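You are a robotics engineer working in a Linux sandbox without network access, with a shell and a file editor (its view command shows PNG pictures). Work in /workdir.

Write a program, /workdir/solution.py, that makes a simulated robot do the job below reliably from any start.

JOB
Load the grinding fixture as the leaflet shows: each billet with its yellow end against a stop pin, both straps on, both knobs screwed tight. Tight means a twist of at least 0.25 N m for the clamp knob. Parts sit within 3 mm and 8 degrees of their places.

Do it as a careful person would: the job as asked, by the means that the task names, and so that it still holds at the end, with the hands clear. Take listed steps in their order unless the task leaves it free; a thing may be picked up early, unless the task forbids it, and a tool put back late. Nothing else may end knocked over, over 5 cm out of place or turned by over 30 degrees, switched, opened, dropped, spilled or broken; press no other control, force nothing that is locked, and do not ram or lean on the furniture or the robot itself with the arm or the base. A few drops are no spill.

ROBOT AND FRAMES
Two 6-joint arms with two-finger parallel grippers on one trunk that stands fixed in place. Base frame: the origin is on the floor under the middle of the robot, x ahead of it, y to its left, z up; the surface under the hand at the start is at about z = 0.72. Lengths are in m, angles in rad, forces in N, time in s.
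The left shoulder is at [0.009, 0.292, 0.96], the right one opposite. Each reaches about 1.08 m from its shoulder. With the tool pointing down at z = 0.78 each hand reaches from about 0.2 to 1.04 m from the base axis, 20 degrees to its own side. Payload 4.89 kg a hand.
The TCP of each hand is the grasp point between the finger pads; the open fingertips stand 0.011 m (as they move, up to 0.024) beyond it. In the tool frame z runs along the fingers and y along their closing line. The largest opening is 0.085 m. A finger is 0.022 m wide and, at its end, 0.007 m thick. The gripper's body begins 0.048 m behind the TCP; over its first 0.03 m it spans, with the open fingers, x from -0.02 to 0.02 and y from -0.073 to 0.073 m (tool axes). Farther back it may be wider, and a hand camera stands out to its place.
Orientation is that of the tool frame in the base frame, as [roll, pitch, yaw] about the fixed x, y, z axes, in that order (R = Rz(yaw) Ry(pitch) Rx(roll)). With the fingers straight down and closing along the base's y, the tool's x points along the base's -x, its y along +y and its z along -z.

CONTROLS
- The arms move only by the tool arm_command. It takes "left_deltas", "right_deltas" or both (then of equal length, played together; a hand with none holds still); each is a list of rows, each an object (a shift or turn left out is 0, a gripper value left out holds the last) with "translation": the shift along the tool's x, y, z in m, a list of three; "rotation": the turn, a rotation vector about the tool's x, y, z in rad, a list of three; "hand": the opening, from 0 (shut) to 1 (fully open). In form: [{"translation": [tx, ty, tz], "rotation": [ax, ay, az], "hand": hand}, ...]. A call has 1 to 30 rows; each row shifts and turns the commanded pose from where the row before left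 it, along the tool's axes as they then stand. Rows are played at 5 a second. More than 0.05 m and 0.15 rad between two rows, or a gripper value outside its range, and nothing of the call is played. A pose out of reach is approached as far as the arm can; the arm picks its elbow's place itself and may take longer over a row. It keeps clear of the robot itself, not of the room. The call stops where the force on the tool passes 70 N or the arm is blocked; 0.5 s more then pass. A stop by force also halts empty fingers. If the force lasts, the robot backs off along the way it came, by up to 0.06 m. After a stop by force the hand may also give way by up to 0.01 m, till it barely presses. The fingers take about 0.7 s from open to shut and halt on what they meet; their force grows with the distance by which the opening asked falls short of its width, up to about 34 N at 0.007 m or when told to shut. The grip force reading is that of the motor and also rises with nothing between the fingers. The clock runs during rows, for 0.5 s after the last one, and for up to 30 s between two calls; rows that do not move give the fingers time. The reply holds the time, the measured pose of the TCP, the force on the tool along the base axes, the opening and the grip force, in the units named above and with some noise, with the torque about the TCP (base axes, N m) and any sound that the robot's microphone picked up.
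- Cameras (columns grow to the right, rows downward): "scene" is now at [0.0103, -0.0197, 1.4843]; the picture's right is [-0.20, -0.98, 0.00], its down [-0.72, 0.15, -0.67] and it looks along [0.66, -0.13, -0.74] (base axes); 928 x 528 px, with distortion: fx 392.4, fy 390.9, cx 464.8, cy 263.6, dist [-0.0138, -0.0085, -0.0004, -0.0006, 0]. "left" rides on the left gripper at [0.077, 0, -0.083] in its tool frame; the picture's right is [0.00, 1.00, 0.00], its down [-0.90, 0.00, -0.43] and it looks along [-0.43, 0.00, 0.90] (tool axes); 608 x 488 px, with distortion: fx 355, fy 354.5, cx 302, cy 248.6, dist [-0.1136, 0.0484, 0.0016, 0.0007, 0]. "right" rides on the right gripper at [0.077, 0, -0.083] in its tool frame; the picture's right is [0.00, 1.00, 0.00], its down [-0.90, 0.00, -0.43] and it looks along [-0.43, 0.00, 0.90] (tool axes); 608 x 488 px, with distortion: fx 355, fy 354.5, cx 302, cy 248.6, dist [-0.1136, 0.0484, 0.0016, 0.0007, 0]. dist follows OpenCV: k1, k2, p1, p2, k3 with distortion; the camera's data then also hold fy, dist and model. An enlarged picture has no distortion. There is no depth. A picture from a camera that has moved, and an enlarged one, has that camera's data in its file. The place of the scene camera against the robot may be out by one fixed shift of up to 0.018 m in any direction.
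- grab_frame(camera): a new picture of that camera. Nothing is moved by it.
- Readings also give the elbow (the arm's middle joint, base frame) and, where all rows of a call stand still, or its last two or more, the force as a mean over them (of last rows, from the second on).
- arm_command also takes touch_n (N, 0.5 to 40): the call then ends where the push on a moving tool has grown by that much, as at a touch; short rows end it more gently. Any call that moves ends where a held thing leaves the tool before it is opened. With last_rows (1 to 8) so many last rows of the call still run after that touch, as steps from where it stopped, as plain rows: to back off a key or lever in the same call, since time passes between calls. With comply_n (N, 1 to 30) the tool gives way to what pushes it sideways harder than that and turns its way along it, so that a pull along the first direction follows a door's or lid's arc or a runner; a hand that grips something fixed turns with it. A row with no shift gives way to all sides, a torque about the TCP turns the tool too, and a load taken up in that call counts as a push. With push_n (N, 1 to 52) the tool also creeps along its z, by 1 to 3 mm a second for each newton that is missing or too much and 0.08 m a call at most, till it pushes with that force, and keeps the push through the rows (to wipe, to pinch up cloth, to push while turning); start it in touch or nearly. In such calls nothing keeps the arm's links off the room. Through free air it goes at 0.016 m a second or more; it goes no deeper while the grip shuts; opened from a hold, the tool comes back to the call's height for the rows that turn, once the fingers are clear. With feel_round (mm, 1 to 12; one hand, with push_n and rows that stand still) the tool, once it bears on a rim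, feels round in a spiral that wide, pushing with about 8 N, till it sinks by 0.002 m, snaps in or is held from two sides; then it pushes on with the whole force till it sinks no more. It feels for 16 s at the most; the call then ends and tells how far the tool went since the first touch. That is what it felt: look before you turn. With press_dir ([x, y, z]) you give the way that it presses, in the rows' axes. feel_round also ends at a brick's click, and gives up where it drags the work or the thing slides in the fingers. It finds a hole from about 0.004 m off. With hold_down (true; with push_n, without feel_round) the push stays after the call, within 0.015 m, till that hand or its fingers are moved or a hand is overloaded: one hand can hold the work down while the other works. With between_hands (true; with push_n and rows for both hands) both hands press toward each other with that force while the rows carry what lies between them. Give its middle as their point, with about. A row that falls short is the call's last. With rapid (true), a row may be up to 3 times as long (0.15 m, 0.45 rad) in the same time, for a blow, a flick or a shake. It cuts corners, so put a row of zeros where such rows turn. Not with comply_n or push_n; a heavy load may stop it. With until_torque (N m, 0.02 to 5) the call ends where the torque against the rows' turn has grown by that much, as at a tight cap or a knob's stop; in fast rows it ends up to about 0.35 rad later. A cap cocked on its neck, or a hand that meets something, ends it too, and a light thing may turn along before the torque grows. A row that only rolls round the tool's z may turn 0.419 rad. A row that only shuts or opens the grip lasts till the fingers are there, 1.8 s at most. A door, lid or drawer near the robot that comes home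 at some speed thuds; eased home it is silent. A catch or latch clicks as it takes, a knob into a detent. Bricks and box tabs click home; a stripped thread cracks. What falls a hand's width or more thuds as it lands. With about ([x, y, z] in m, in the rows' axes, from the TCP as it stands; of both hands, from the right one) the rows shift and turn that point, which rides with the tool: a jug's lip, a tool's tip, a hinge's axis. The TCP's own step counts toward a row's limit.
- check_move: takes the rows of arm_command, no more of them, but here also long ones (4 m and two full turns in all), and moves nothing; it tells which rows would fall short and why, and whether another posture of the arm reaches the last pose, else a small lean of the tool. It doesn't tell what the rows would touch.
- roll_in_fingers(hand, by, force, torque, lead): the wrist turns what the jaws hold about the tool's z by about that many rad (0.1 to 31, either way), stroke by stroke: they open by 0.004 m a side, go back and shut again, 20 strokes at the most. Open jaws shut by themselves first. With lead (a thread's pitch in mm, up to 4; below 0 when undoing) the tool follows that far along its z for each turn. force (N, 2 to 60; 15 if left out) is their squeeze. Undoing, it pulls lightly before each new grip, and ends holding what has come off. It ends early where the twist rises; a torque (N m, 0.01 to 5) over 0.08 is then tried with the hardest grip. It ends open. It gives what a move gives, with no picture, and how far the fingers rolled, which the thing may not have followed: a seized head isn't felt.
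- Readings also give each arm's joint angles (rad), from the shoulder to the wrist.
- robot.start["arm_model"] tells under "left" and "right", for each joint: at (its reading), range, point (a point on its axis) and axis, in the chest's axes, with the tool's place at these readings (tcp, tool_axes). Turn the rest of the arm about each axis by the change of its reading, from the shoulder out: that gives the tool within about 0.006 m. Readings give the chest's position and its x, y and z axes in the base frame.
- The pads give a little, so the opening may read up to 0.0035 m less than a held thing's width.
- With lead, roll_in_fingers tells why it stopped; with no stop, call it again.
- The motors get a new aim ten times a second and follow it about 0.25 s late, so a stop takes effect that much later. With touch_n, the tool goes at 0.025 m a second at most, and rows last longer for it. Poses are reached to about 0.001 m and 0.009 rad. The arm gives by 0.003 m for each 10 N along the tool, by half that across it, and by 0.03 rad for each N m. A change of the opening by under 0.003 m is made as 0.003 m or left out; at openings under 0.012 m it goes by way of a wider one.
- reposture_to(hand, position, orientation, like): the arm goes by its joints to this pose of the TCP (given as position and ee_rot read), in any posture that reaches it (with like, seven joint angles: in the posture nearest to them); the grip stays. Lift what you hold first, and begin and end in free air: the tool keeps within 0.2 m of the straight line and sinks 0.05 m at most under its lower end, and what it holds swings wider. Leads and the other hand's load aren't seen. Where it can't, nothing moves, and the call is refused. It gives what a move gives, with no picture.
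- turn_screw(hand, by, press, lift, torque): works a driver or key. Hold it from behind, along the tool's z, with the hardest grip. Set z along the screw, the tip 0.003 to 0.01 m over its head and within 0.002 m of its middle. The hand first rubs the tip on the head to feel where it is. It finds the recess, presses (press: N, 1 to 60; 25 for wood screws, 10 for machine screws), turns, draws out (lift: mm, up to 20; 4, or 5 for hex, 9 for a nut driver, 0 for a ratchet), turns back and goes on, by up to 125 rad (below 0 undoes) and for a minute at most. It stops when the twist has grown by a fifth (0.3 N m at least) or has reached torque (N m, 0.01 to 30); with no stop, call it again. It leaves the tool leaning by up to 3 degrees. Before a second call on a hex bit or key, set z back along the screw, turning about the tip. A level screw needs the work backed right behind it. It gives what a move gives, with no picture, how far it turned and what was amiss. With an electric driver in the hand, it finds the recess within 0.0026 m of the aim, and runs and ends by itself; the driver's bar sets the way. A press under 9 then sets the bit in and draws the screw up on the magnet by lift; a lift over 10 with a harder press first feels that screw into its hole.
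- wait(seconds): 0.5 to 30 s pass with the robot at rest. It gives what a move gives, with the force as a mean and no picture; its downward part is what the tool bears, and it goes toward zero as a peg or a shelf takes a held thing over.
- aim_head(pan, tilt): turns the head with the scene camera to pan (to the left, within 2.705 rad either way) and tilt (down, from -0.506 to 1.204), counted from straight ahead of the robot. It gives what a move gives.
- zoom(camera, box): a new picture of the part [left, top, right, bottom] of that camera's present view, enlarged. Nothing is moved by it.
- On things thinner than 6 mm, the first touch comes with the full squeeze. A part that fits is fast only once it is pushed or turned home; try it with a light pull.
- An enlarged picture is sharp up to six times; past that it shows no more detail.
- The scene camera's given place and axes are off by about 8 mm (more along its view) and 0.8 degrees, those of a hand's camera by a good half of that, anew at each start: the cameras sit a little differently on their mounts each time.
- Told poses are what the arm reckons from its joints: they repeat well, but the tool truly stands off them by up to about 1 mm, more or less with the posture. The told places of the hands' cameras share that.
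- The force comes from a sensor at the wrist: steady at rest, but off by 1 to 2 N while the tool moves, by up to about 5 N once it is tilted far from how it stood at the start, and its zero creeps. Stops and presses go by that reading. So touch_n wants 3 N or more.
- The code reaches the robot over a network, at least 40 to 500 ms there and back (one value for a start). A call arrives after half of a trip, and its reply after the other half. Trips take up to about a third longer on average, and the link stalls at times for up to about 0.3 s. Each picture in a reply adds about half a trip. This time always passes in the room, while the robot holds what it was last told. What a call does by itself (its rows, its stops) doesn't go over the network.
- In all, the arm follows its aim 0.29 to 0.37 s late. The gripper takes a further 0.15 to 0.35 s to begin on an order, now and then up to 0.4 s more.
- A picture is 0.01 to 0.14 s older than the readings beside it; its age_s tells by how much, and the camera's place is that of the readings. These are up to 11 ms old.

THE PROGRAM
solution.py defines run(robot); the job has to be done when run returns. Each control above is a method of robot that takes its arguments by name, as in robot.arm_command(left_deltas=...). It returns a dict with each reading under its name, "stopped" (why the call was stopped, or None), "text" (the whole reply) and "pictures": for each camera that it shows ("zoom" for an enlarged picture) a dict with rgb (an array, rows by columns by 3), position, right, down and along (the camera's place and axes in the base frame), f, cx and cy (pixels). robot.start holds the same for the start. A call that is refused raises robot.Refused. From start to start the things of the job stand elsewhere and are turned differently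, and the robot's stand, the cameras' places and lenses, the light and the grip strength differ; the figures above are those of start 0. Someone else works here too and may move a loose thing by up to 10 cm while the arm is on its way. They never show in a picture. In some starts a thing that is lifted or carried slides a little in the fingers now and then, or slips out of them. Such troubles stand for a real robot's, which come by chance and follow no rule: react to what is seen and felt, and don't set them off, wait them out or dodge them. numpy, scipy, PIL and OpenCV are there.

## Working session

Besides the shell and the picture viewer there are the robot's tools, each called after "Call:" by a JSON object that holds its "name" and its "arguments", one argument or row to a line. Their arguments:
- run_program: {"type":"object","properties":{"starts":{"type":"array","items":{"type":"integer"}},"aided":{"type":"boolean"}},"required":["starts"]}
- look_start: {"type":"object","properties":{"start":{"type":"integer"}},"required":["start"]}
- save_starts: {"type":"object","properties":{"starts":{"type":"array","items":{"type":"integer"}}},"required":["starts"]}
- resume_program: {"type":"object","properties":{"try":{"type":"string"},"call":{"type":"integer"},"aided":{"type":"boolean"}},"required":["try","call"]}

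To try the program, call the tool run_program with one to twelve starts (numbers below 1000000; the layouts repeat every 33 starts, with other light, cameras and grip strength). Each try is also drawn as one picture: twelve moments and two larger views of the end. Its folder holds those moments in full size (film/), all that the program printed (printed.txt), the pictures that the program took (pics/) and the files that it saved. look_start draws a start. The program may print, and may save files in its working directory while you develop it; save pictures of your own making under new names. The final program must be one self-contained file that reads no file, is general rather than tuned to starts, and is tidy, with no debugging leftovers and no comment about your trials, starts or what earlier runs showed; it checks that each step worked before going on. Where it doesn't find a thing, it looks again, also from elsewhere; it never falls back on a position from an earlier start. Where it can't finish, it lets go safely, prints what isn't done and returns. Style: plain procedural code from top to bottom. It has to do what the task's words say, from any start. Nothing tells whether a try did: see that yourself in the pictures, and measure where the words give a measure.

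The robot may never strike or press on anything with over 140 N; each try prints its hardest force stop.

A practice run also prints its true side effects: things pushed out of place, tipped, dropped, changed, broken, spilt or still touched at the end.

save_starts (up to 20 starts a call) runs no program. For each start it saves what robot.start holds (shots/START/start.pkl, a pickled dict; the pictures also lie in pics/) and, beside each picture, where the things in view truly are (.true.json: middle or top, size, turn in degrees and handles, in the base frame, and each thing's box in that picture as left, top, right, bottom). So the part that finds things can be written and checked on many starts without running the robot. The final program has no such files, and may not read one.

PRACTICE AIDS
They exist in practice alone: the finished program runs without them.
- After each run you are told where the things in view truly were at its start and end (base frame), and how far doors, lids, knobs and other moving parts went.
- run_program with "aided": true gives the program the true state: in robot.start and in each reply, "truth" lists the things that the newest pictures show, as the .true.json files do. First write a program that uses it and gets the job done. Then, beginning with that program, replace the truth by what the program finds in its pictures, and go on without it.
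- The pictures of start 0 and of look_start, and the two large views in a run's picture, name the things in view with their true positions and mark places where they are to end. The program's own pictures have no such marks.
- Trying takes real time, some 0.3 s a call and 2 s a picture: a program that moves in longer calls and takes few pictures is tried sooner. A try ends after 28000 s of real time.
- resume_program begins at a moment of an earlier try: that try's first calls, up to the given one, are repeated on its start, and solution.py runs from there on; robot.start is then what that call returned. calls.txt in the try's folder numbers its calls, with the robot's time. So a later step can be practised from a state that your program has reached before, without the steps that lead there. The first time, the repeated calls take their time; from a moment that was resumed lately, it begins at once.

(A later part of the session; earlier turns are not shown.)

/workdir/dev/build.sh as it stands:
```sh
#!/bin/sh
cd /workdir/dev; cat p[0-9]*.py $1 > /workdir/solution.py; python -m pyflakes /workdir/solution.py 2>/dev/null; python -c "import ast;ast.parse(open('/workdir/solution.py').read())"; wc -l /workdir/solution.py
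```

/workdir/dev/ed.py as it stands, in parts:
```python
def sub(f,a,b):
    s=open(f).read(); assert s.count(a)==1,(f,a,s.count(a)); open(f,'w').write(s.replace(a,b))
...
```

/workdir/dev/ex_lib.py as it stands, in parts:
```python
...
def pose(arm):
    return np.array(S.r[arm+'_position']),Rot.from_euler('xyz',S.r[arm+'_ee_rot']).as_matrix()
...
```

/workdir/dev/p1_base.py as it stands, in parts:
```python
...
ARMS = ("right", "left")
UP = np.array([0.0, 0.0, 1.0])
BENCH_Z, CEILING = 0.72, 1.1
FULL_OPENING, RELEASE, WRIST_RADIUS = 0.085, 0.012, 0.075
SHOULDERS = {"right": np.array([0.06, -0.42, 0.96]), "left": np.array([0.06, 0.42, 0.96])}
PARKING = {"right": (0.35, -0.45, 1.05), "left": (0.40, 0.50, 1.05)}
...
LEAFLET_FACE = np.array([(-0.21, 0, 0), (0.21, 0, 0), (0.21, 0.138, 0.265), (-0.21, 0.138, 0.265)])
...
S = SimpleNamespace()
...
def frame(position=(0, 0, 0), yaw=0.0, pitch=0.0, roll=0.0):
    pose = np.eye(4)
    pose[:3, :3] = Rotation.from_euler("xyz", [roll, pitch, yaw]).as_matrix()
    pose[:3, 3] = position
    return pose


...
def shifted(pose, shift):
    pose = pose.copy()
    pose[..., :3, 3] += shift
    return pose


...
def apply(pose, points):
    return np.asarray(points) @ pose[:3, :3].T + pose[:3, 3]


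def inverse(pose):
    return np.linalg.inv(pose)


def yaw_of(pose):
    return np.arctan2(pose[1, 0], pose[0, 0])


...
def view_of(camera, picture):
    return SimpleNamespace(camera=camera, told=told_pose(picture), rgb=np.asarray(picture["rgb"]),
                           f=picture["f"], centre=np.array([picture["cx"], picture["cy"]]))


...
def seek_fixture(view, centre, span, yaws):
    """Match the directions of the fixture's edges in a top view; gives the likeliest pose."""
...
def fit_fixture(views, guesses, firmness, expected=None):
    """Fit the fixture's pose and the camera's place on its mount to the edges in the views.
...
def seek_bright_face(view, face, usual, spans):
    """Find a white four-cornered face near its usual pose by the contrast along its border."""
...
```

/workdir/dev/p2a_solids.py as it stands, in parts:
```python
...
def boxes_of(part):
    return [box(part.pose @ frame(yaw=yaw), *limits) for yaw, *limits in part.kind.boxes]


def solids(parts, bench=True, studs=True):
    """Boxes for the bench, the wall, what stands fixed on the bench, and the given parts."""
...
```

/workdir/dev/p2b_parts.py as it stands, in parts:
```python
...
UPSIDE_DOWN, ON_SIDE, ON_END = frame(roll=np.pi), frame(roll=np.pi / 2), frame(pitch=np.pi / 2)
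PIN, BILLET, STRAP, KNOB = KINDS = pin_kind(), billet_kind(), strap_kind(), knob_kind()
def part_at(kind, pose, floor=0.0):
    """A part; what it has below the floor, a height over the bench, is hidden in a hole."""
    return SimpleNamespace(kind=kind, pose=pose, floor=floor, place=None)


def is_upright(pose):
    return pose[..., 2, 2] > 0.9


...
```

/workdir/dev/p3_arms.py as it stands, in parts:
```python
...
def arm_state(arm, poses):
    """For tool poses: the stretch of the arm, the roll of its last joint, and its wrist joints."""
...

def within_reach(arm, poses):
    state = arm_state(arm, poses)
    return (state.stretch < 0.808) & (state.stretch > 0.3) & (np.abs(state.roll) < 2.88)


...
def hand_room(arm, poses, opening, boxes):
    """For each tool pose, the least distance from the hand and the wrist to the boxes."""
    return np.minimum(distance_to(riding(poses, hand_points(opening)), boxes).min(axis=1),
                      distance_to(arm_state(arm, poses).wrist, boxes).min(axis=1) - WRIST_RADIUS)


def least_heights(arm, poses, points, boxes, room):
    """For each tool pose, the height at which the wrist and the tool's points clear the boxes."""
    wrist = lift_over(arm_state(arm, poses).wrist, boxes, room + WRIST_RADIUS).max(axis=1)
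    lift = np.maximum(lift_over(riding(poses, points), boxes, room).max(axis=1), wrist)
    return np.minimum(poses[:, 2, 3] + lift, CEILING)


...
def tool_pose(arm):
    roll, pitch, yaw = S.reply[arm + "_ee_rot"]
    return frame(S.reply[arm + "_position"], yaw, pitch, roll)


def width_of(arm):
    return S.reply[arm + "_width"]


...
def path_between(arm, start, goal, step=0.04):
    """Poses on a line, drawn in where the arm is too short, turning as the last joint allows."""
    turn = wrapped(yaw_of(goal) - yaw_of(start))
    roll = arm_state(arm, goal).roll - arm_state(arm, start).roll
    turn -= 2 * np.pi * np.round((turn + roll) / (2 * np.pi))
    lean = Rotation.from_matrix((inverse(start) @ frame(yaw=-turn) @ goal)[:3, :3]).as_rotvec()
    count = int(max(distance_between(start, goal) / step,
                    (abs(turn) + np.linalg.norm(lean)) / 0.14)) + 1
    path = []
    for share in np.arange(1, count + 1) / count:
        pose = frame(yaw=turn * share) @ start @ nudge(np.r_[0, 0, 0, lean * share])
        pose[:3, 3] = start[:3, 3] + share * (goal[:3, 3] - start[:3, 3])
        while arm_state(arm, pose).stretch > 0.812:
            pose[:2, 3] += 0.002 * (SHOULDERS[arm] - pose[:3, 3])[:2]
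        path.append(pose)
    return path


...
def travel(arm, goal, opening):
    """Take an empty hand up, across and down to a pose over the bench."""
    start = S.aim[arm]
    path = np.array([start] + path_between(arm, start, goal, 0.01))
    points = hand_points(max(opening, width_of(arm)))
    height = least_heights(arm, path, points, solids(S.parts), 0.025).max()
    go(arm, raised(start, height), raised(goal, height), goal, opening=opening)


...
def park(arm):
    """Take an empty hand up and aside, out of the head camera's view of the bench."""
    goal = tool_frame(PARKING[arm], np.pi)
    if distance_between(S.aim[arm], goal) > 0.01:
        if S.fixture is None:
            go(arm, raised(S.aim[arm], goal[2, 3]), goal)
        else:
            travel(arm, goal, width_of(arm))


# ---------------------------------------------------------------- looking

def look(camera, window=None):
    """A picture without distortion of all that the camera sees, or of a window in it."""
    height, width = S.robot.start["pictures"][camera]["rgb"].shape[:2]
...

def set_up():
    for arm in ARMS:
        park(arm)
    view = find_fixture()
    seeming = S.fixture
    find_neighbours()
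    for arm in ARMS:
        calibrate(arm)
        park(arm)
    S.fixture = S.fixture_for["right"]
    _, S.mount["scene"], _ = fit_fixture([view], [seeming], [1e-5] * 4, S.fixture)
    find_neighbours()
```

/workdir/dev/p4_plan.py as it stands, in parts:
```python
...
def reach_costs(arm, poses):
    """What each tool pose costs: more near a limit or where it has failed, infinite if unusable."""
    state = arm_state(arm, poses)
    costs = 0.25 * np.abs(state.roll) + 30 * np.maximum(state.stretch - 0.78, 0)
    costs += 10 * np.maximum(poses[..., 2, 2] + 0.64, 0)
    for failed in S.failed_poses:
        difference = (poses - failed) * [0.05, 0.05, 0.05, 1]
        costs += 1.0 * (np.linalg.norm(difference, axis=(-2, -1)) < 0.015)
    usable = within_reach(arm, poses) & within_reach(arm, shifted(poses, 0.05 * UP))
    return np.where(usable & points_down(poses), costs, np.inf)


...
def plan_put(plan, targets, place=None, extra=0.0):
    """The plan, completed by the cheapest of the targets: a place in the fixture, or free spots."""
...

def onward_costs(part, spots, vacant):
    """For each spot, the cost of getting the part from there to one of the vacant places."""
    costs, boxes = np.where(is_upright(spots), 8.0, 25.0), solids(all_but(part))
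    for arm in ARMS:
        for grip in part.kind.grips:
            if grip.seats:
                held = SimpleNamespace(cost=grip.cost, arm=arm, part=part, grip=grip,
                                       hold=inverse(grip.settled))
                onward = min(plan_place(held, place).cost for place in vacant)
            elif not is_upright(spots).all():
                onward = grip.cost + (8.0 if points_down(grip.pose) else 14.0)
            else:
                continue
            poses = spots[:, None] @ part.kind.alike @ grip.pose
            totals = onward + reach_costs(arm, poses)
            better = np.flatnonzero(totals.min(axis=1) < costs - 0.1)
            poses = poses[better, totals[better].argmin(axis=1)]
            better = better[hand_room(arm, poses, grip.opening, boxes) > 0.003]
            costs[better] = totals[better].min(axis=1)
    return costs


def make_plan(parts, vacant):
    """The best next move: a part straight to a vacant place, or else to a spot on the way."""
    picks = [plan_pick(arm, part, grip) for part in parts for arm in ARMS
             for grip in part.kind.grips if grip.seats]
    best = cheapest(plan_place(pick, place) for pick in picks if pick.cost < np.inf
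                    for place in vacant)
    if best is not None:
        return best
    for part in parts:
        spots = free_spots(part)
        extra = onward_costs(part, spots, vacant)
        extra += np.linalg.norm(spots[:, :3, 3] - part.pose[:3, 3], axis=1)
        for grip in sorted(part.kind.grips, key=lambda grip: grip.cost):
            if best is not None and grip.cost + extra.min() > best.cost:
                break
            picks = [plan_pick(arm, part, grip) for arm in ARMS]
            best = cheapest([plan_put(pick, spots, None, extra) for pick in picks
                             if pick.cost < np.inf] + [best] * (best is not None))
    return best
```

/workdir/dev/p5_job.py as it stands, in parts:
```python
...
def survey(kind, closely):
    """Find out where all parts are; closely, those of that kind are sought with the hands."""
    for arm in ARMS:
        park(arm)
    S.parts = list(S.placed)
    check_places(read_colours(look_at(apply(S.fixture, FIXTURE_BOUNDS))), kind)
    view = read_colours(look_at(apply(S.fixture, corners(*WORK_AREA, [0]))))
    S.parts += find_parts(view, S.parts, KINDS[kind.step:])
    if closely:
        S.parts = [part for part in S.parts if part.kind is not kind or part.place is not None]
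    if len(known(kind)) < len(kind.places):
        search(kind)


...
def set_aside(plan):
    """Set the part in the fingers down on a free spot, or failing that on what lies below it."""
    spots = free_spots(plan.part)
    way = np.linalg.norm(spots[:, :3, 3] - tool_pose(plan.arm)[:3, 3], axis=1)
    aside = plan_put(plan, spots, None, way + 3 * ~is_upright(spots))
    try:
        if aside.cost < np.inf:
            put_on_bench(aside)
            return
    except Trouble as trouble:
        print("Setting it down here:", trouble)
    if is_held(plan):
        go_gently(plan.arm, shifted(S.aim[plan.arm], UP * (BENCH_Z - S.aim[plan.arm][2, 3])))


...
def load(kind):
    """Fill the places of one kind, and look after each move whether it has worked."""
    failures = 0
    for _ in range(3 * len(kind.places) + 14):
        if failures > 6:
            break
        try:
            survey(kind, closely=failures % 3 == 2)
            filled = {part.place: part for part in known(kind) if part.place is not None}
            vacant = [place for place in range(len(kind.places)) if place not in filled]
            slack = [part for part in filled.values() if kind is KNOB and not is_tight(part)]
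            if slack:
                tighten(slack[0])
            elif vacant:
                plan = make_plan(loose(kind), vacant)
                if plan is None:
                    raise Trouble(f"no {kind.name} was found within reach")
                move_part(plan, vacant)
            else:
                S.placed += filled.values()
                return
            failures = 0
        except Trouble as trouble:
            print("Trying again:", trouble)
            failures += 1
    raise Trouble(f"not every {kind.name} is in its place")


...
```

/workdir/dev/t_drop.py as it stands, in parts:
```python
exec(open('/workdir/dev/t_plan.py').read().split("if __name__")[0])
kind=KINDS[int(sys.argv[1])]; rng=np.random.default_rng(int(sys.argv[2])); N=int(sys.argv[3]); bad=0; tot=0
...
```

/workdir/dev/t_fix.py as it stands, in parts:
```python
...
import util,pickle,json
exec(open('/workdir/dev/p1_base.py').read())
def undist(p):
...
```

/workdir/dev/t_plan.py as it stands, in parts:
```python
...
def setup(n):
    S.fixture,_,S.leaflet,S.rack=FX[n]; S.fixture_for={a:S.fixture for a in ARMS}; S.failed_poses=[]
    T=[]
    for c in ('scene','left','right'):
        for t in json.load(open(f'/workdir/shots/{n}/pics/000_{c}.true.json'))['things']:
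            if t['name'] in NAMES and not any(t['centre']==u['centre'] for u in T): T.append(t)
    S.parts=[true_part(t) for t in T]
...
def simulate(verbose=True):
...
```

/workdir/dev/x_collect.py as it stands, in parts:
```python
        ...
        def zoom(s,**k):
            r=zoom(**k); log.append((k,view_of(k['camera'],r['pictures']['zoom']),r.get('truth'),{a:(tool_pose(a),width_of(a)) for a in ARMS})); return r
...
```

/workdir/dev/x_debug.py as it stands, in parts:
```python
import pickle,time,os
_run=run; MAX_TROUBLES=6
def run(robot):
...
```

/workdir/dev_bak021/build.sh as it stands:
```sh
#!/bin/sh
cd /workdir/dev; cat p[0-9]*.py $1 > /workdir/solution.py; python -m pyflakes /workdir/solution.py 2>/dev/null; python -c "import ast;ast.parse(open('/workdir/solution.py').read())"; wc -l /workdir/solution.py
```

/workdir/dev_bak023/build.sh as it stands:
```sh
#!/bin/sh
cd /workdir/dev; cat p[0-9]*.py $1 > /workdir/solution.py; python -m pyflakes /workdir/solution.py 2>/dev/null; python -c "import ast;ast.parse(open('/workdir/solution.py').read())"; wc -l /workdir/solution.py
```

View /workdir/dev/a.png

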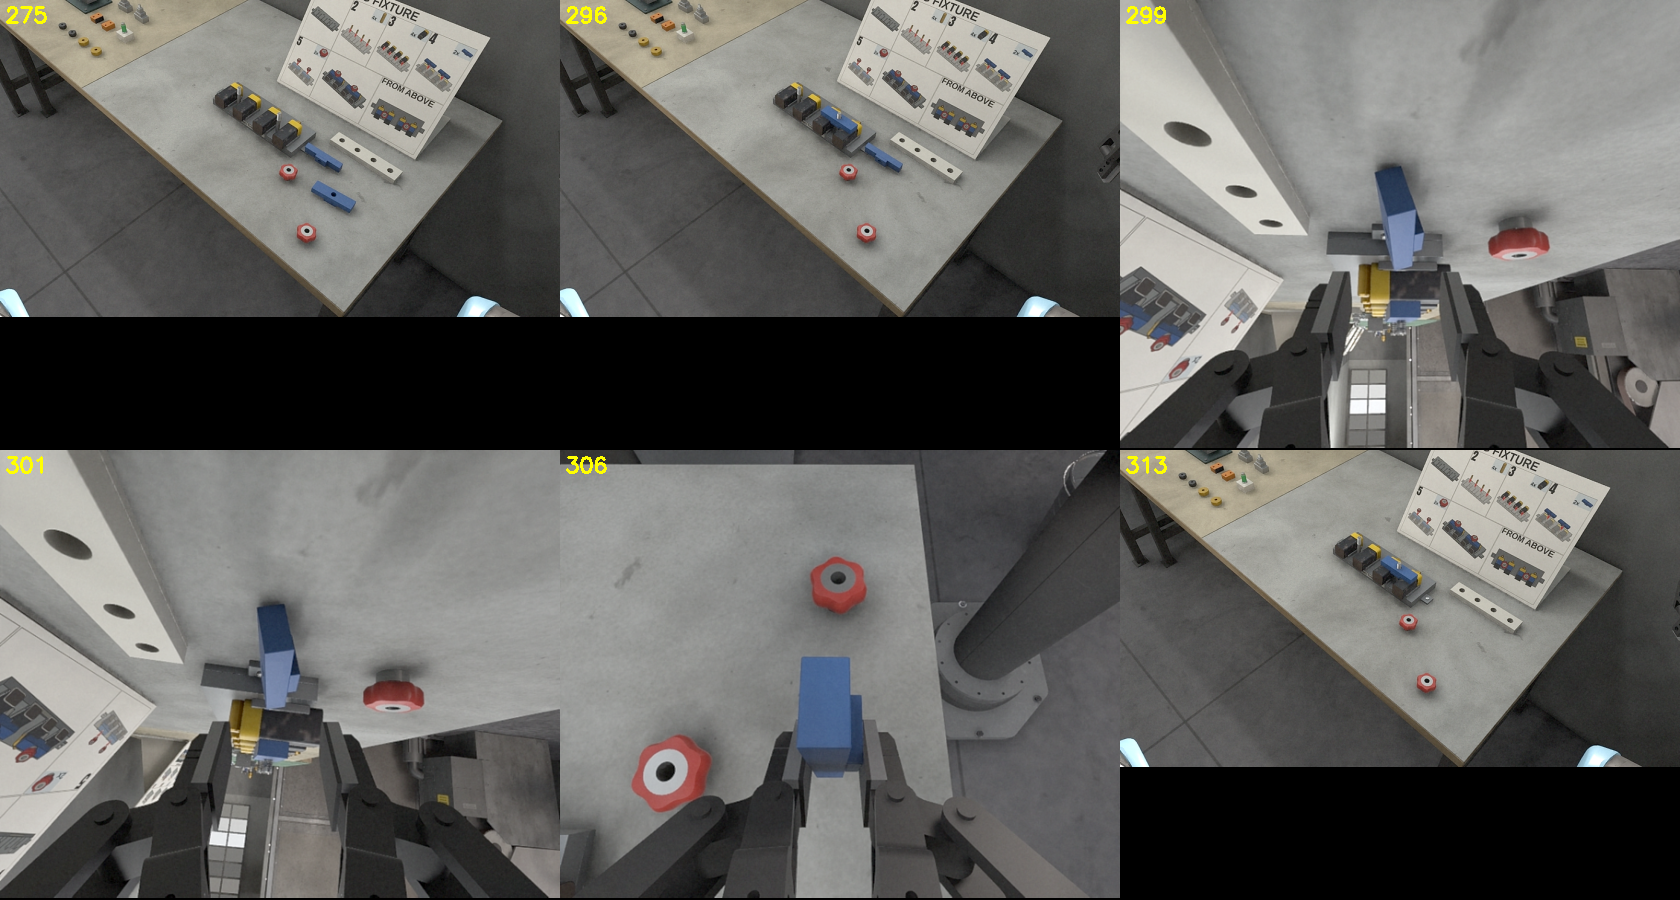

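```bash
cd /workdir && cat > solution.py <<'EOF'
def run(robot):
    print(robot.start['right_position'], robot.start['right_ee_rot'], robot.start['right_width'])
    for i in range(2):
        for cam, box in (('scene', [380, 150, 680, 380]), ('right', [0, 0, 608, 488])):
            r = robot.zoom(camera=cam, box=box)
            print(cam, [(t['centre'], t['yaw'], t['tilt']) for t in r.get('truth', []) if 'strap' in t['name']])
        robot.wait(seconds=2)
EOF
```

```text
(no output)
```

Call:
{"name": "resume_program", "arguments": {
  "try": "026_start2033",
  "call": 270,
  "aided": true
}}

```text
start 2033: the program ran to its end; ended at 660 s after 6 calls; force stops 0; side effects: none; picture: runs/027_start2033/film.png
truly, at the start (base frame, m): stop pin middle [0.699, -0.252, 0.745], turned -135.0 degrees; short billet middle [0.919, 0.276, 0.736], turned 170.0 degrees; stop pin middle [0.668, -0.283, 0.745], turned -135.0 degrees; short billet middle [0.771, 0.129, 0.736], turned -142.0 degrees; stop pin middle [0.637, -0.314, 0.745], turned -135.0 degrees; short billet middle [1.058, 0.145, 0.736], turned 82.0 degrees; stop pin middle [0.606, -0.346, 0.745], turned -135.0 degrees; short billet middle [0.994, -0.008, 0.736], turned -91.0 degrees; clamp strap middle [0.536, -0.205, 0.73], turned -124.0 degrees; clamp strap middle [0.573, -0.241, 0.73], turned -133.0 degrees; clamp knob middle [0.599, -0.114, 0.733], turned -112.0 degrees; clamp knob middle [0.443, -0.136, 0.733], turned -159.0 degrees; leaflet middle [0.86, -0.316, 0.853], turned -131.0 degrees
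truly, at the end (base frame, m): stop pin middle [0.729, -0.145, 0.747], turned -84.0 degrees; short billet middle [0.792, -0.023, 0.756], turned -135.0 degrees; stop pin middle [0.822, -0.052, 0.747], turned -89.0 degrees; short billet middle [0.838, 0.022, 0.756], turned -135.0 degrees; short billet middle [0.744, -0.072, 0.756], turned -135.0 degrees; short billet middle [0.699, -0.117, 0.756], turned -135.0 degrees; clamp strap middle [0.726, -0.098, 0.777], turned -135.0 degrees; clamp strap middle [0.524, -0.057, 0.767], turned 135.0 degrees; clamp knob middle [0.599, -0.114, 0.733], turned -112.0 degrees; clamp knob middle [0.443, -0.136, 0.733], turned -159.0 degrees; leaflet middle [0.862, -0.33, 0.853], turned -133.0 degrees
[0.5599, -0.0206, 0.8049] [3.138, -0.852, -2.351] 0.0316
scene [([0.726, -0.098, 0.777], -135.0, 0), ([0.524, -0.057, 0.767], 135.0, 90)]
right [([0.726, -0.098, 0.777], -135.0, 0), ([0.524, -0.057, 0.767], 135.0, 90)]
scene [([0.726, -0.098, 0.777], -135.0, 0), ([0.524, -0.057, 0.767], 135.0, 90)]
right [([0.726, -0.098, 0.777], -135.0, 0), ([0.524, -0.057, 0.767], 135.0, 90)]
```

```bash
cd /workdir/dev && cp sol_clean_v1.txt ../solution.py && cp -r /workdir/dev /workdir/dev_bak026 && cat > /tmp/t3.py <<'EOF'
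import sys; sys.path.insert(0,'/workdir/dev')
from lib import *
S.fixture=frame([0.772,-0.051,0.72],np.radians(-135)); S.rack=S.fixture@frame([0.26,0.09,0]); S.leaflet=S.fixture@frame([0.13,0.19,0]); S.parts=[]
strap=part_at(STRAP,frame([0.524,-0.057,0.767],np.radians(135))@ON_END)
S.aim={'right':frame([0.5599,-0.0206,0.8049],-2.351,-0.852,3.138)}
S.reply={'right_width':0.0316}
def go(arm,*goals,step=0.04,opening=None):
    path=np.array([p for s,g in zip((S.aim[arm],)+goals,goals) for p in path_between(arm,s,g,0.002)])
    print('least distance hand-strap on the parking path, mm: %.1f'%(1000*hand_room(arm,path,0.0316,boxes_of(strap)).min()))
park('right')
EOF
python /tmp/t3.py
cat > /tmp/e4.py <<'EOF'
import sys; sys.path.insert(0,'/workdir/dev')
from ed import *
sub('p1_base.py','''FULL_OPENING, RELEASE, WRIST_RADIUS = 0.085, 0.012, 0.075
''','''FULL_OPENING, RELEASE, WRIST_RADIUS, FULL_STRETCH = 0.085, 0.012, 0.075, 0.812
''')
sub('p1_base.py','''BENCH_Z, CEILING = 0.72, 1.1
''','''BENCH_Z, CEILING, TALLEST_PART = 0.72, 1.1, 0.095
''')
sub('p3_arms.py','''def within_reach(arm, poses):
    state = arm_state(arm, poses)
    return (state.stretch < 0.808) & (state.stretch > 0.3) & (np.abs(state.roll) < 2.88)
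''','''def within_reach(arm, poses, spare=0.004):
    state = arm_state(arm, poses)
    return (state.stretch < FULL_STRETCH - spare) & (state.stretch > 0.3) & (abs(state.roll) < 2.88)
''')
sub('p3_arms.py','''.stretch > 0.812:''','''.stretch > FULL_STRETCH:''')
sub('p3_arms.py','''    """Take an empty hand up, across and down to a pose over the bench."""
''','''    """Take an empty hand up, across and down, high over parts that may stand anywhere by now."""
''')
sub('p3_arms.py','''    height = least_heights(arm, path, points, solids(S.parts), 0.025).max()
''','''    boxes = solids(S.parts) + [box(S.fixture, (-2, 2), (-2, 2), (0, TALLEST_PART))]
    height = least_heights(arm, path, points, boxes, 0.025).max()
''')
sub('p4_plan.py','''within_reach(arm, shifted(poses, 0.05 * UP))''','''within_reach(arm, shifted(poses, 0.035 * UP), 0.0)''')
sub('p4_plan.py','''def onward_costs(''','''def spot_costs(spots, start):
    """Spots cost more the farther away they are, and near the edge for a part that may topple."""
    toward_edge = -0.1 - apply(inverse(S.fixture), spots[:, :3, 3])[:, 1]
    return np.linalg.norm(spots[:, :3, 3] - start, axis=1) + 20 * toward_edge * ~is_upright(spots)


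def onward_costs(''')
sub('p4_plan.py','''        extra = onward_costs(part, spots, vacant)
        extra += np.linalg.norm(spots[:, :3, 3] - part.pose[:3, 3], axis=1)
''','''        extra = onward_costs(part, spots, vacant) + spot_costs(spots, part.pose[:3, 3])
''')
sub('p5_job.py','''    way = np.linalg.norm(spots[:, :3, 3] - tool_pose(plan.arm)[:3, 3], axis=1)
    aside = plan_put(plan, spots, None, way + 3 * ~is_upright(spots))
''','''    extra = spot_costs(spots, tool_pose(plan.arm)[:3, 3]) + 3 * ~is_upright(spots)
    aside = plan_put(plan, spots, None, extra)
''')
sub('p5_job.py','''            failures += 1
    raise''','''            failures += 1
    park_both()
    raise''')
sub('p5_job.py','''    for arm in ARMS:
        park(arm)
    S.parts = list''','''    park_both()
    S.parts = list''')
sub('p3_arms.py','''def set_up():
    for arm in ARMS:
        park(arm)
''','''def set_up():
    park_both()
''')
sub('p3_arms.py','''            travel(arm, goal, width_of(arm))
''','''            travel(arm, goal, width_of(arm))


def park_both():
    for arm in ARMS:
        park(arm)
''')
EOF
python /tmp/e4.py && python /tmp/t3.py; cat t_plan.py; ls ../shots | tr '\n' ' '; awk 'length>100 {print FILENAME": "FNR": "length}' p*.py
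```

```text
exec(open('/workdir/dev/lib.py').read())
import json
FX=pickle.load(open('fix.pkl','rb'))
def setup(n):
    S.fixture,_,S.leaflet,S.rack=FX[n]; S.fixture_for={a:S.fixture for a in ARMS}; S.failed_poses=[]
    T=[]
    for c in ('scene','left','right'):
        for t in json.load(open(f'/workdir/shots/{n}/pics/000_{c}.true.json'))['things']:
            if t['name'] in NAMES and not any(t['centre']==u['centre'] for u in T): T.append(t)
    S.parts=[true_part(t) for t in T]
def tilt(p): return np.degrees(np.arctan2(p[:3,2]@np.r_[p[:2,0]/np.linalg.norm(p[:2,0]),0],-p[2,2]))
def simulate(verbose=True):
    out=[];tm=0
    for kind in KINDS:
        loose=[p for p in S.parts if p.kind is kind]; vacant=list(range(len(kind.places)))
        for _ in range(10):
            if not vacant or not loose: break
            t=time.time(); p=make_plan(loose,vacant); tm=max(tm,time.time()-t)
            if p is None:
                out.append('NONE %s %s'%(kind.name,[apply(inverse(S.fixture),q.pose[:3,3])[:2].round(2) for q in loose]))
                q=loose.pop(); q.pose=S.fixture@kind.places[vacant.pop()]; continue
            out.append('%s%s%s:%.0f(%.1f)'%(kind.name[-3],p.arm[0].upper(),'s' if p.place is None else p.place,tilt(p.pick),p.cost))
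            p.part.pose=p.target
            if p.place is not None: p.part.place=p.place; vacant.remove(p.place); loose=[q for q in loose if q is not p.part]
    return out,tm
if __name__=='__main__':
  for n in range(20):
    setup(n); out,tm=simulate()
    print(n,len(S.parts),'%.0f'%np.degrees(yaw_of(S.fixture)),'%.1fs'%tm,*out,flush=True)
0 1 10 11 12 13 14 15 16 17 18 19 2 3 4 5 6 7 8 9 Traceback (most recent call last):
  File "/tmp/t3.py", line 10, in <module>
    park('right')
    ~~~~^^^^^^^^^
  File "/workdir/dev/p3_arms.py", line 185, in park
    travel(arm, goal, width_of(arm))
    ~~~~~~^^^^^^^^^^^^^^^^^^^^^^^^^^
  File "/workdir/dev/p3_arms.py", line 150, in travel
    go(arm, raised(start, height), raised(goal, height), goal, opening=opening)
    ~~^^^^^^^^^^^^^^^^^^^^^^^^^^^^^^^^^^^^^^^^^^^^^^^^^^^^^^^^^^^^^^^^^^^^^^^^^
  File "/workdir/dev/p3_arms.py", line 123, in go
    stopped = follow(arm, path, opening)
  File "/workdir/dev/p3_arms.py", line 113, in follow
    reply = S.robot.arm_command(**{arm + "_deltas": rows[first:first + 30]}, **options)
            ^^^^^^^
AttributeError: 'types.SimpleNamespace' object has no attribute 'robot'
Traceback (most recent call last):
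  File "/tmp/t3.py", line 10, in <module>
    park('right')
    ~~~~^^^^^^^^^
  File "/workdir/dev/p3_arms.py", line 186, in park
    travel(arm, goal, width_of(arm))
    ~~~~~~^^^^^^^^^^^^^^^^^^^^^^^^^^
  File "/workdir/dev/p3_arms.py", line 151, in travel
    go(arm, raised(start, height), raised(goal, height), goal, opening=opening)
    ~~^^^^^^^^^^^^^^^^^^^^^^^^^^^^^^^^^^^^^^^^^^^^^^^^^^^^^^^^^^^^^^^^^^^^^^^^^
  File "/workdir/dev/p3_arms.py", line 123, in go
    stopped = follow(arm, path, opening)
  File "/workdir/dev/p3_arms.py", line 113, in follow
    reply = S.robot.arm_command(**{arm + "_deltas": rows[first:first + 30]}, **options)
            ^^^^^^^
AttributeError: 'types.SimpleNamespace' object has no attribute 'robot'
```

Call:
{"name": "save_starts", "arguments": {
  "starts": [20,21,22,23,24,25,26,27,28,29,30,31,32]
}}

```text
shots/20: start.pkl, pics/000_scene.true.json, pics/000_right.true.json, pics/000_left.true.json
shots/21: start.pkl, pics/000_scene.true.json, pics/000_right.true.json, pics/000_left.true.json
shots/22: start.pkl, pics/000_scene.true.json, pics/000_right.true.json, pics/000_left.true.json
shots/23: start.pkl, pics/000_scene.true.json, pics/000_right.true.json, pics/000_left.true.json
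shots/24: start.pkl, pics/000_scene.true.json, pics/000_right.true.json, pics/000_left.true.json
shots/25: start.pkl, pics/000_scene.true.json, pics/000_right.true.json, pics/000_left.true.json
shots/26: start.pkl, pics/000_scene.true.json, pics/000_right.true.json, pics/000_left.true.json
shots/27: start.pkl, pics/000_scene.true.json, pics/000_right.true.json, pics/000_left.true.json
shots/28: start.pkl, pics/000_scene.true.json, pics/000_right.true.json, pics/000_left.true.json
shots/29: start.pkl, pics/000_scene.true.json, pics/000_right.true.json, pics/000_left.true.json
shots/30: start.pkl, pics/000_scene.true.json, pics/000_right.true.json, pics/000_left.true.json
shots/31: start.pkl, pics/000_scene.true.json, pics/000_right.true.json, pics/000_left.true.json
shots/32: start.pkl, pics/000_scene.true.json, pics/000_right.true.json, pics/000_left.true.json
```

```bash
cd /workdir/dev && for dir in dev_bak026 dev; do sed -e "s#^from lib import \*#import glob\nfor _f in sorted(glob.glob('/workdir/$dir/p[0-9]*.py')): exec(open(_f).read())#" /tmp/t3.py > /tmp/t3b.py; echo -n "$dir: "; python /tmp/t3b.py; done; cat t_fix.py; python - <<'EOF'
import json
for c in ('scene',):
    d=json.load(open('/workdir/shots/32/pics/000_scene.true.json')); print([ (t['name'],t['centre']) for t in d['things']], [k for k in d])
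EOF
```

```text
dev_bak026: least distance hand-strap on the parking path, mm: -6.9
dev: least distance hand-strap on the parking path, mm: 14.3
import sys,time; sys.path.insert(0,'/workdir/dev')
import util,pickle,json
exec(open('/workdir/dev/p1_base.py').read())
def undist(p):
    K=np.array([[p['f'],0,p['cx']],[0,p['fy'],p['cy']],[0,0,1]]); K2=K.copy(); K2[1,1]=p['f']
    q=dict(p); q['rgb']=cv2.undistort(p['rgb'],K,p['dist'],None,K2); return q
ims=[];out={}
for s in range(20):
    d=pickle.load(open(f'/workdir/shots/{s}/start.pkl','rb')); S.mount={'scene':np.zeros(6)}
    v=view_of('scene',undist(d['pictures']['scene'])); t=time.time()
    F,sc=seek_fixture(v,[0.75,0.0],0.5,np.radians(np.arange(-165,-14,3)))
    F2,m,share=fit_fixture([v],[F],[0.03,0.03,0.0005,0.1]); S.mount['scene']=m
    LEAF=np.array([(-0.21,0,0),(0.21,0,0),(0.21,0.138,0.265),(-0.21,0.138,0.265)])
    L=seek_bright_face(v,LEAF,F2@frame([0,0.18,0]),(0.12,0.08,0.25))
    RACK=np.array([(-0.088,-0.016,0.016),(0.088,-0.016,0.016),(0.088,0.016,0.016),(-0.088,0.016,0.016)])
    K=seek_bright_face(v,RACK,F2@frame([0.26,0.08,0]),(0.08,0.08,0.0))
    rel=lambda P:(np.round((inverse(F2)@P)[:2,3],3),round(np.degrees(yaw_of(inverse(F2)@P))))
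    print(s,F2[:2,3].round(3),round(np.degrees(yaw_of(F2)),1),'score %.2f share %.2f'%(sc,share),'leaf',*rel(L),'rack',*rel(K),'%.1fs'%(time.time()-t))
    out[s]=(F2,m,L,K)
    gx,gy=np.meshgrid(np.arange(-0.65,0.6,0.003),np.arange(0.45,-0.35,-0.003))
    im=v.rgb.copy()
    for P,f in((L,LEAF),(K,RACK)): cv2.polylines(im,[project(v,apply(P,f)).round().astype('i4')],True,(255,0,0))
    for u in project(v,apply(F2,fixture_edges()[0])): im[int(u[1]+.5),int(u[0]+.5)]=(0,255,0)
    u=project(v,apply(F2,np.dstack([gx,gy,0*gx]))).astype('f4')
    im=cv2.remap(im,u[...,0],u[...,1],cv2.INTER_LINEAR)
    cv2.rectangle(im,(50,30),(390,256),(0,255,255))
    ims.append(im)
pickle.dump(out,open('/workdir/dev/fix.pkl','wb'))
util.grid(ims,4,'/tmp/a.png')
[('stop pin', [0.77, -0.182, 0.745]), ('short billet', [0.856, 0.295, 0.736]), ('stop pin', [0.739, -0.213, 0.745]), ('short billet', [0.905, 0.189, 0.736]), ('stop pin', [0.708, -0.244, 0.745]), ('short billet', [1.038, 0.317, 0.736]), ('stop pin', [0.634, -0.224, 0.741]), ('short billet', [1.035, 0.029, 0.736]), ('clamp strap', [0.631, -0.09, 0.73]), ('clamp strap', [0.677, -0.143, 0.73]), ('clamp knob', [0.627, 0.014, 0.733]), ('clamp knob', [0.56, -0.224, 0.733])] ['time_s', 'things']
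```

```bash
cd /workdir/dev && cat > t_fix.py <<'EOF'
from lib import *
import json
def undist(p):
    K=np.array([[p['f'],0,p['cx']],[0,p['fy'],p['cy']],[0,0,1]]); K2=K.copy(); K2[1,1]=p['f']
    q=dict(p); q['rgb']=cv2.undistort(p['rgb'],K,p['dist'],None,K2); return q
out={}
for s in range(33):
    d=pickle.load(open(f'/workdir/shots/{s}/start.pkl','rb')); S.mount={'scene':np.zeros(6)}
    v=view_of('scene',undist(d['pictures']['scene']))
    F=seek_fixture(v,[0.75,0.0],0.5,np.radians(np.arange(-165,-14,3)))
    F2,m,share=fit_fixture([v],[F],[0.03,0.03,0.0005,0.1]); S.mount['scene']=m
    L=seek_bright_face(v,LEAFLET_FACE,F2@frame([0,0.19,0]),(0.16,0.1,0.3))
    T=[t for c in ('scene','left','right') for t in json.load(open(f'/workdir/shots/{s}/pics/000_{c}.true.json'))['things'] if t['name']=='stop pin' and abs(t['centre'][2]-0.745)<0.0015]
    F3=frame(F2[:3,3],np.round(yaw_of(F2)/(np.pi/4))*np.pi/4)
    p=apply(inverse(F3),T[0]['centre']); xs=np.array([0.194,0.238,0.282,0.326]); x=xs[np.abs(xs-p[0]).argmin()]
    F3=F3@frame([p[0]-x,p[1]-0.09,0]); L=F3@inverse(F2)@L
    out[s]=(F3,m,L,F3@frame([0.26,0.09,0]))
    print(s,F3[:2,3].round(3),round(np.degrees(yaw_of(F3))),'corr',(F3-F2)[:2,3].round(3),'share %.2f'%share,'leaf',(inverse(F3)@L)[:2,3].round(3),round(np.degrees(yaw_of(inverse(F3)@L))))
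pickle.dump(out,open('/workdir/dev/fix.pkl','wb'))
EOF
python t_fix.py; nproc
python - <<'EOF'
s=open('/workdir/dev/t_plan.py').read()
s=s[:s.index("if __name__")]+'''if __name__=='__main__':
  for n in map(int,sys.argv[2:]):
    setup(n); d=float(sys.argv[1]); S.fixture=shifted(S.fixture,[d,0,0]); S.fixture_for={a:S.fixture for a in ARMS}
    for p in S.parts: p.pose=shifted(p.pose,[d,0,0])
    out,tm=simulate()
    print(n,len(S.parts),'%.1fs'%tm,*out,flush=True)
'''
open('/workdir/dev/t_plan.py','w').write(s)
EOF
export OMP_NUM_THREADS=1 OPENBLAS_NUM_THREADS=1; time (seq 0 32 | xargs -P 4 -n 3 python t_plan.py 0.004 | sort -n > o_plan.txt); cat o_plan.txt | sed 's/([0-9.]*)//g'
```

```text
0 [ 0.773 -0.122] -135 corr [ 0.007 -0.001] share 0.84 leaf [-0.025  0.197] 2
1 [0.738 0.055] -135 corr [0.018 0.002] share 0.73 leaf [-0.128  0.135] -2
2 [0.645 0.109] -90 corr [-0.534 -0.015] share 0.38 leaf [-0.105  0.25 ] 5
3 [ 0.809 -0.016] -135 corr [0.008 0.021] share 0.68 leaf [-0.126  0.214] 2
4 [0.809 0.125] -135 corr [ 0.004 -0.017] share 0.83 leaf [0.011 0.155] -5
5 [0.773 0.02 ] -135 corr [ 0.009 -0.01 ] share 0.77 leaf [-0.12   0.215] 5
6 [ 0.809 -0.016] -135 corr [0.01  0.003] share 0.81 leaf [-0.09   0.219] -1
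7 [0.733 0.06 ] -90 corr [-0.019 -0.002] share 0.91 leaf [0.049 0.227] -6
8 [0.773 0.09 ] -135 corr [ 0.088 -0.002] share 0.83 leaf [-0.066  0.226] 6
9 [0.783 0.11 ] -90 corr [-0.001  0.005] share 0.83 leaf [-0.045  0.203] 1
10 [0.809 0.125] -135 corr [ 0.025 -0.012] share 0.78 leaf [-0.039  0.233] -3
11 [0.809 0.125] -135 corr [0.006 0.008] share 0.85 leaf [-0.043  0.214] 1
12 [0.783 0.11 ] -90 corr [-0.005  0.025] share 0.86 leaf [-0.013  0.22 ] 2
13 [0.702 0.09 ] -135 corr [0.003 0.011] share 0.83 leaf [0.056 0.161] 9
14 [0.773 0.02 ] -135 corr [ 0.002 -0.01 ] share 0.75 leaf [-0.031  0.209] -10
15 [0.703 0.09 ] -135 corr [0.024 0.012] share 0.80 leaf [-0.036  0.229] 2
16 [0.783 0.11 ] -90 corr [0.011 0.014] share 0.82 leaf [0.112 0.203] -3
17 [0.773 0.019] -135 corr [ 0.021 -0.013] share 0.79 leaf [-0.058  0.202] -7
18 [0.773 0.02 ] -135 corr [-0.018 -0.004] share 0.84 leaf [-0.103  0.239] -3
19 [0.844 0.09 ] -135 corr [ 0.018 -0.024] share 0.81 leaf [0.073 0.247] -1
20 [ 0.773 -0.051] -135 corr [-0.011 -0.002] share 0.75 leaf [0.129 0.161] 4
21 [ 0.738 -0.016] -135 corr [-0.004  0.011] share 0.82 leaf [0.026 0.231] 5
22 [ 0.773 -0.051] -135 corr [0.027 0.002] share 0.77 leaf [0.015 0.234] 3
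23 [0.773 0.09 ] -135 corr [0.025 0.007] share 0.84 leaf [0.014 0.18 ] -3
24 [0.809 0.055] -135 corr [0.023 0.013] share 0.82 leaf [-0.074  0.225] 4
25 [ 0.773 -0.051] -135 corr [0.001 0.003] share 0.66 leaf [-0.086  0.186] 1
26 [0.783 0.11 ] -90 corr [ 0.015 -0.004] share 0.80 leaf [-0.071  0.242] -1
27 [0.809 0.055] -135 corr [ 0.018 -0.014] share 0.86 leaf [-0.063  0.171] -2
28 [0.773 0.09 ] -135 corr [0.009 0.004] share 0.85 leaf [0.008 0.219] 2
29 [0.783 0.11 ] -90 corr [ 0.002 -0.017] share 0.91 leaf [0.127 0.176] 11
30 [0.773 0.09 ] -135 corr [0.006 0.005] share 0.80 leaf [0.116 0.186] -3
31 [0.738 0.125] -135 corr [-0.004 -0.013] share 0.87 leaf [0.043 0.219] 4
32 [0.844 0.019] -135 corr [ 0.026 -0.   ] share 0.73 leaf [0.042 0.22 ] -8
2
0 12 6.9s pR0:-0 pR1:0 pR2:-0 pR3:-0 lL3:-0 lL2:0 lLs:-45 lL1:0 lLs:-45 lR0:0 rR0:0 rR1:0 nR0:-0 nR1:-0
1 12 4.1s pR1:0 pR2:0 pR3:-0 pL0:-0 lL3:0 lL2:-0 lL1:-19 lLs:19 lL0:0 rR1:-0 rL0:-0 nL0:-0 nR1:0
2 12 26.8s pR0:-0 pR1:-0 pR2:-0 pR3:-0 lL0:-0 lL1:-0 NONE billet [array([-0.09,  0.36]), array([0.08, 0.4 ])] NONE billet [array([-0.09,  0.36])] rR0:-0 rLs:-0 rLs:-0 rLs:-0 rLs:-0 rLs:-0 rLs:-0 rLs:-0 rLs:-0 rLs:-0 nR1:-0 NONE knob [array([ 0.07, -0.  ])]
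3 12 4.6s pR2:-0 pR3:-0 pR1:-0 pR0:-19 lL3:-0 lL2:-0 lLs:-0 lL1:0 lRs:45 lL0:0 rR1:0 rL0:-0 nR1:0 nL0:-0
4 12 4.1s pR3:0 pL0:-0 pL1:-0 pL2:-0 lL3:-0 lL0:0 lLs:-45 lL2:0 lLs:-32 lL1:0 rR1:-0 rL0:0 nL1:0 nL0:-0
5 12 4.3s pR1:-0 pR2:0 pR3:-0 pL0:-0 lL3:-0 lL2:-0 lLs:19 lL1:0 lLs:-32 lL0:0 rR1:-0 rL0:0 nL0:0 nL1:0
6 12 8.0s pR2:-0 pR3:0 pR1:-0 pRs:-45 pR0:-19 lL3:-0 lL2:-0 lLs:-32 lL0:0 lLs:-45 lL1:0 rR1:-0 rL0:0 nL1:0 nL0:0
7 12 2.6s pR1:0 pR2:0 pR3:0 pR0:-19 lR3:-0 lL0:-0 lL1:0 lL2:0 rR0:0 rR1:0 nL0:-0 nR1:-0
8 12 4.0s pR2:0 pR3:0 pL0:-0 pL1:-0 lL3:-0 lL2:-0 lLs:-19 lL0:0 lLs:-45 lL1:0 rR1:0 rL0:0 nR1:0 nL0:0
9 12 3.4s pR3:0 pR2:-19 pR1:-19 pR0:-19 lL0:-0 lL1:-0 lL2:0 lL3:0 rR1:-0 rL0:19 nL1:0 nL0:0
10 12 5.3s pR3:0 pL0:-0 pL1:-0 pL2:-0 lL3:-0 lL2:-0 lL1:-19 lL0:-19 rR1:-0 rL0:0 nL1:-0 nL0:0
11 12 5.1s pR3:0 pL0:-0 pL1:-0 pL2:-0 lL3:-0 lL2:-0 lL1:-19 lLs:-45 lL0:0 rR1:0 rL0:-0 nL1:-0 nL0:-0
12 12 29.5s pR3:0 pR2:-19 pR1:-19 pR0:-19 lL0:-0 lL1:-0 lL2:0 lL3:0 rR1:0 rL0:0 nR1:0 nRs:-0 nL0:-0
13 12 4.2s pR1:0 pR2:-0 pR3:0 pL0:-0 lL3:-0 lL2:-0 lL1:-0 lLs:19 lL0:0 rR1:-0 rR0:0 nL0:-0 nR1:-0
14 12 3.8s pR1:-0 pR2:-0 pR3:-0 pL0:-0 lL3:0 lL2:-0 lL0:0 lL1:-19 rR1:-0 rL0:-0 nL0:-0 nR1:0
15 12 6.2s pR1:0 pR2:0 pR3:0 pL0:-0 lL3:0 lL2:-19 lL1:-0 lLs:45 lL0:0 rR1:-0 rR0:-0 nR1:0 nL0:-0
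16 12 2.0s pR3:0 pR2:-19 pR1:-19 pR0:-19 lL0:-0 lL1:-0 lL2:-0 lL3:0 rL1:-0 rL0:-19 nL1:-0 nL0:-0
17 12 4.3s pR1:-0 pR2:-0 pR3:0 pL0:-0 lL3:-0 lL2:-0 lLs:-32 lL0:0 lLs:-45 lL1:0 rR1:0 rL0:0 nL0:0 nR1:0
18 12 5.5s pR1:-0 pR2:-0 pR3:0 pL0:-0 lL3:-0 lL2:-0 lL1:-0 lLs:-45 lL0:0 rR1:-0 rL0:0 nL0:-0 nR1:0
19 12 7.2s pR3:0 pL2:-0 pL1:-0 pL0:-19 lL3:-0 lL2:-0 lLs:-45 lL1:0 lLs:-45 lL0:0 rR1:0 rL0:0 nL1:0 nL0:-0
20 12 6.2s pR1:-0 pR2:-0 pR3:-0 pR0:-19 lL3:-0 lL2:-0 lRs:-32 lL1:0 lLs:-45 lL0:0 rR0:0 rR1:0 nR1:0 nL0:0
21 12 6.4s pR1:-0 pR2:-0 pR3:-0 pL0:-0 lL3:-0 lL2:-0 lL1:-0 lL0:-19 rR0:0 rR1:-0 nL1:-0 nL0:0
22 12 4.9s pR1:-0 pR2:-0 pR3:-0 pR0:-19 lL3:-0 lL2:-0 lL0:0 lLs:45 lR1:0 rR0:0 rR1:-0 nR1:0 nL0:-0
23 12 4.4s pR2:0 pR3:0 pL0:-0 pL1:-0 lL3:-0 lL2:-0 lL1:-0 lLs:-32 lL0:0 rR1:0 rL0:0 nR1:-0 nL0:0
24 12 5.6s pR2:0 pR3:-0 pL1:-0 pL0:-0 lL3:-0 lL2:-0 lL1:-19 lLs:-32 lL0:0 rR1:-0 rL0:0 nL0:-0 nL1:0
25 12 3.6s pR1:-0 pR2:-0 pR3:-0 pR0:-19 lL3:-0 lL2:-0 lLs:-32 lL1:0 lLs:-32 lL0:0 rR0:0 rR1:-0 nR1:-0 nR0:-0
26 12 1.7s pR3:0 pR2:-19 pR1:-19 pR0:-19 lL0:-0 lL1:-0 lL2:-0 lL3:0 rR1:0 rL0:0 nL1:-0 nL0:-0
27 12 6.0s pR2:0 pR3:-0 pL1:-0 pL0:-0 lL3:-0 lL2:-0 lLs:-19 lL0:0 lLs:-45 lL1:0 rR1:-0 rL0:0 nL0:-0 nR1:-0
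28 12 3.8s pR2:0 pR3:0 pL0:-0 pL1:-0 lL3:-0 lL2:0 lL1:-19 lLs:-32 lL0:0 rR1:0 rL0:0 nL0:-0 nR1:0
29 12 16.6s pR3:0 pR2:-19 pR1:-19 pR0:-19 lL0:-0 lL1:-0 lL2:-0 lL3:0 rL1:-0 rL0:-0 nL1:-0 nRs:0 nL0:-0
30 12 5.7s pR2:0 pR3:0 pL0:-0 pL1:-0 lL3:-0 lL2:-19 lLs:32 lL1:0 lLs:-45 lL0:0 rR1:-0 rL0:0 nL0:0 nL1:0
31 12 1.7s pR2:0 pR3:0 pL0:-0 pL1:-0 lL3:-0 lL2:-0 lL1:0 lLs:-19 lL0:0 rR1:-0 rL0:-0 nR1:-0 nL0:-0
32 12 2.7s pR2:-0 pR3:-0 pR1:-19 pL0:-19 lL3:-0 lL2:-0 lLs:-19 lL1:0 lLs:-45 lL0:0 rR1:-0 rR0:-19 nR1:-0 nL0:-0
real	3m0.153s
user	5m2.853s
sys	0m47.578s
```

```bash
cd /workdir/dev && sed -i 's/MAX_TROUBLES=6/MAX_TROUBLES=12/' x_debug.py && ./build.sh x_debug.py
```

```text
1544 /workdir/solution.py
```

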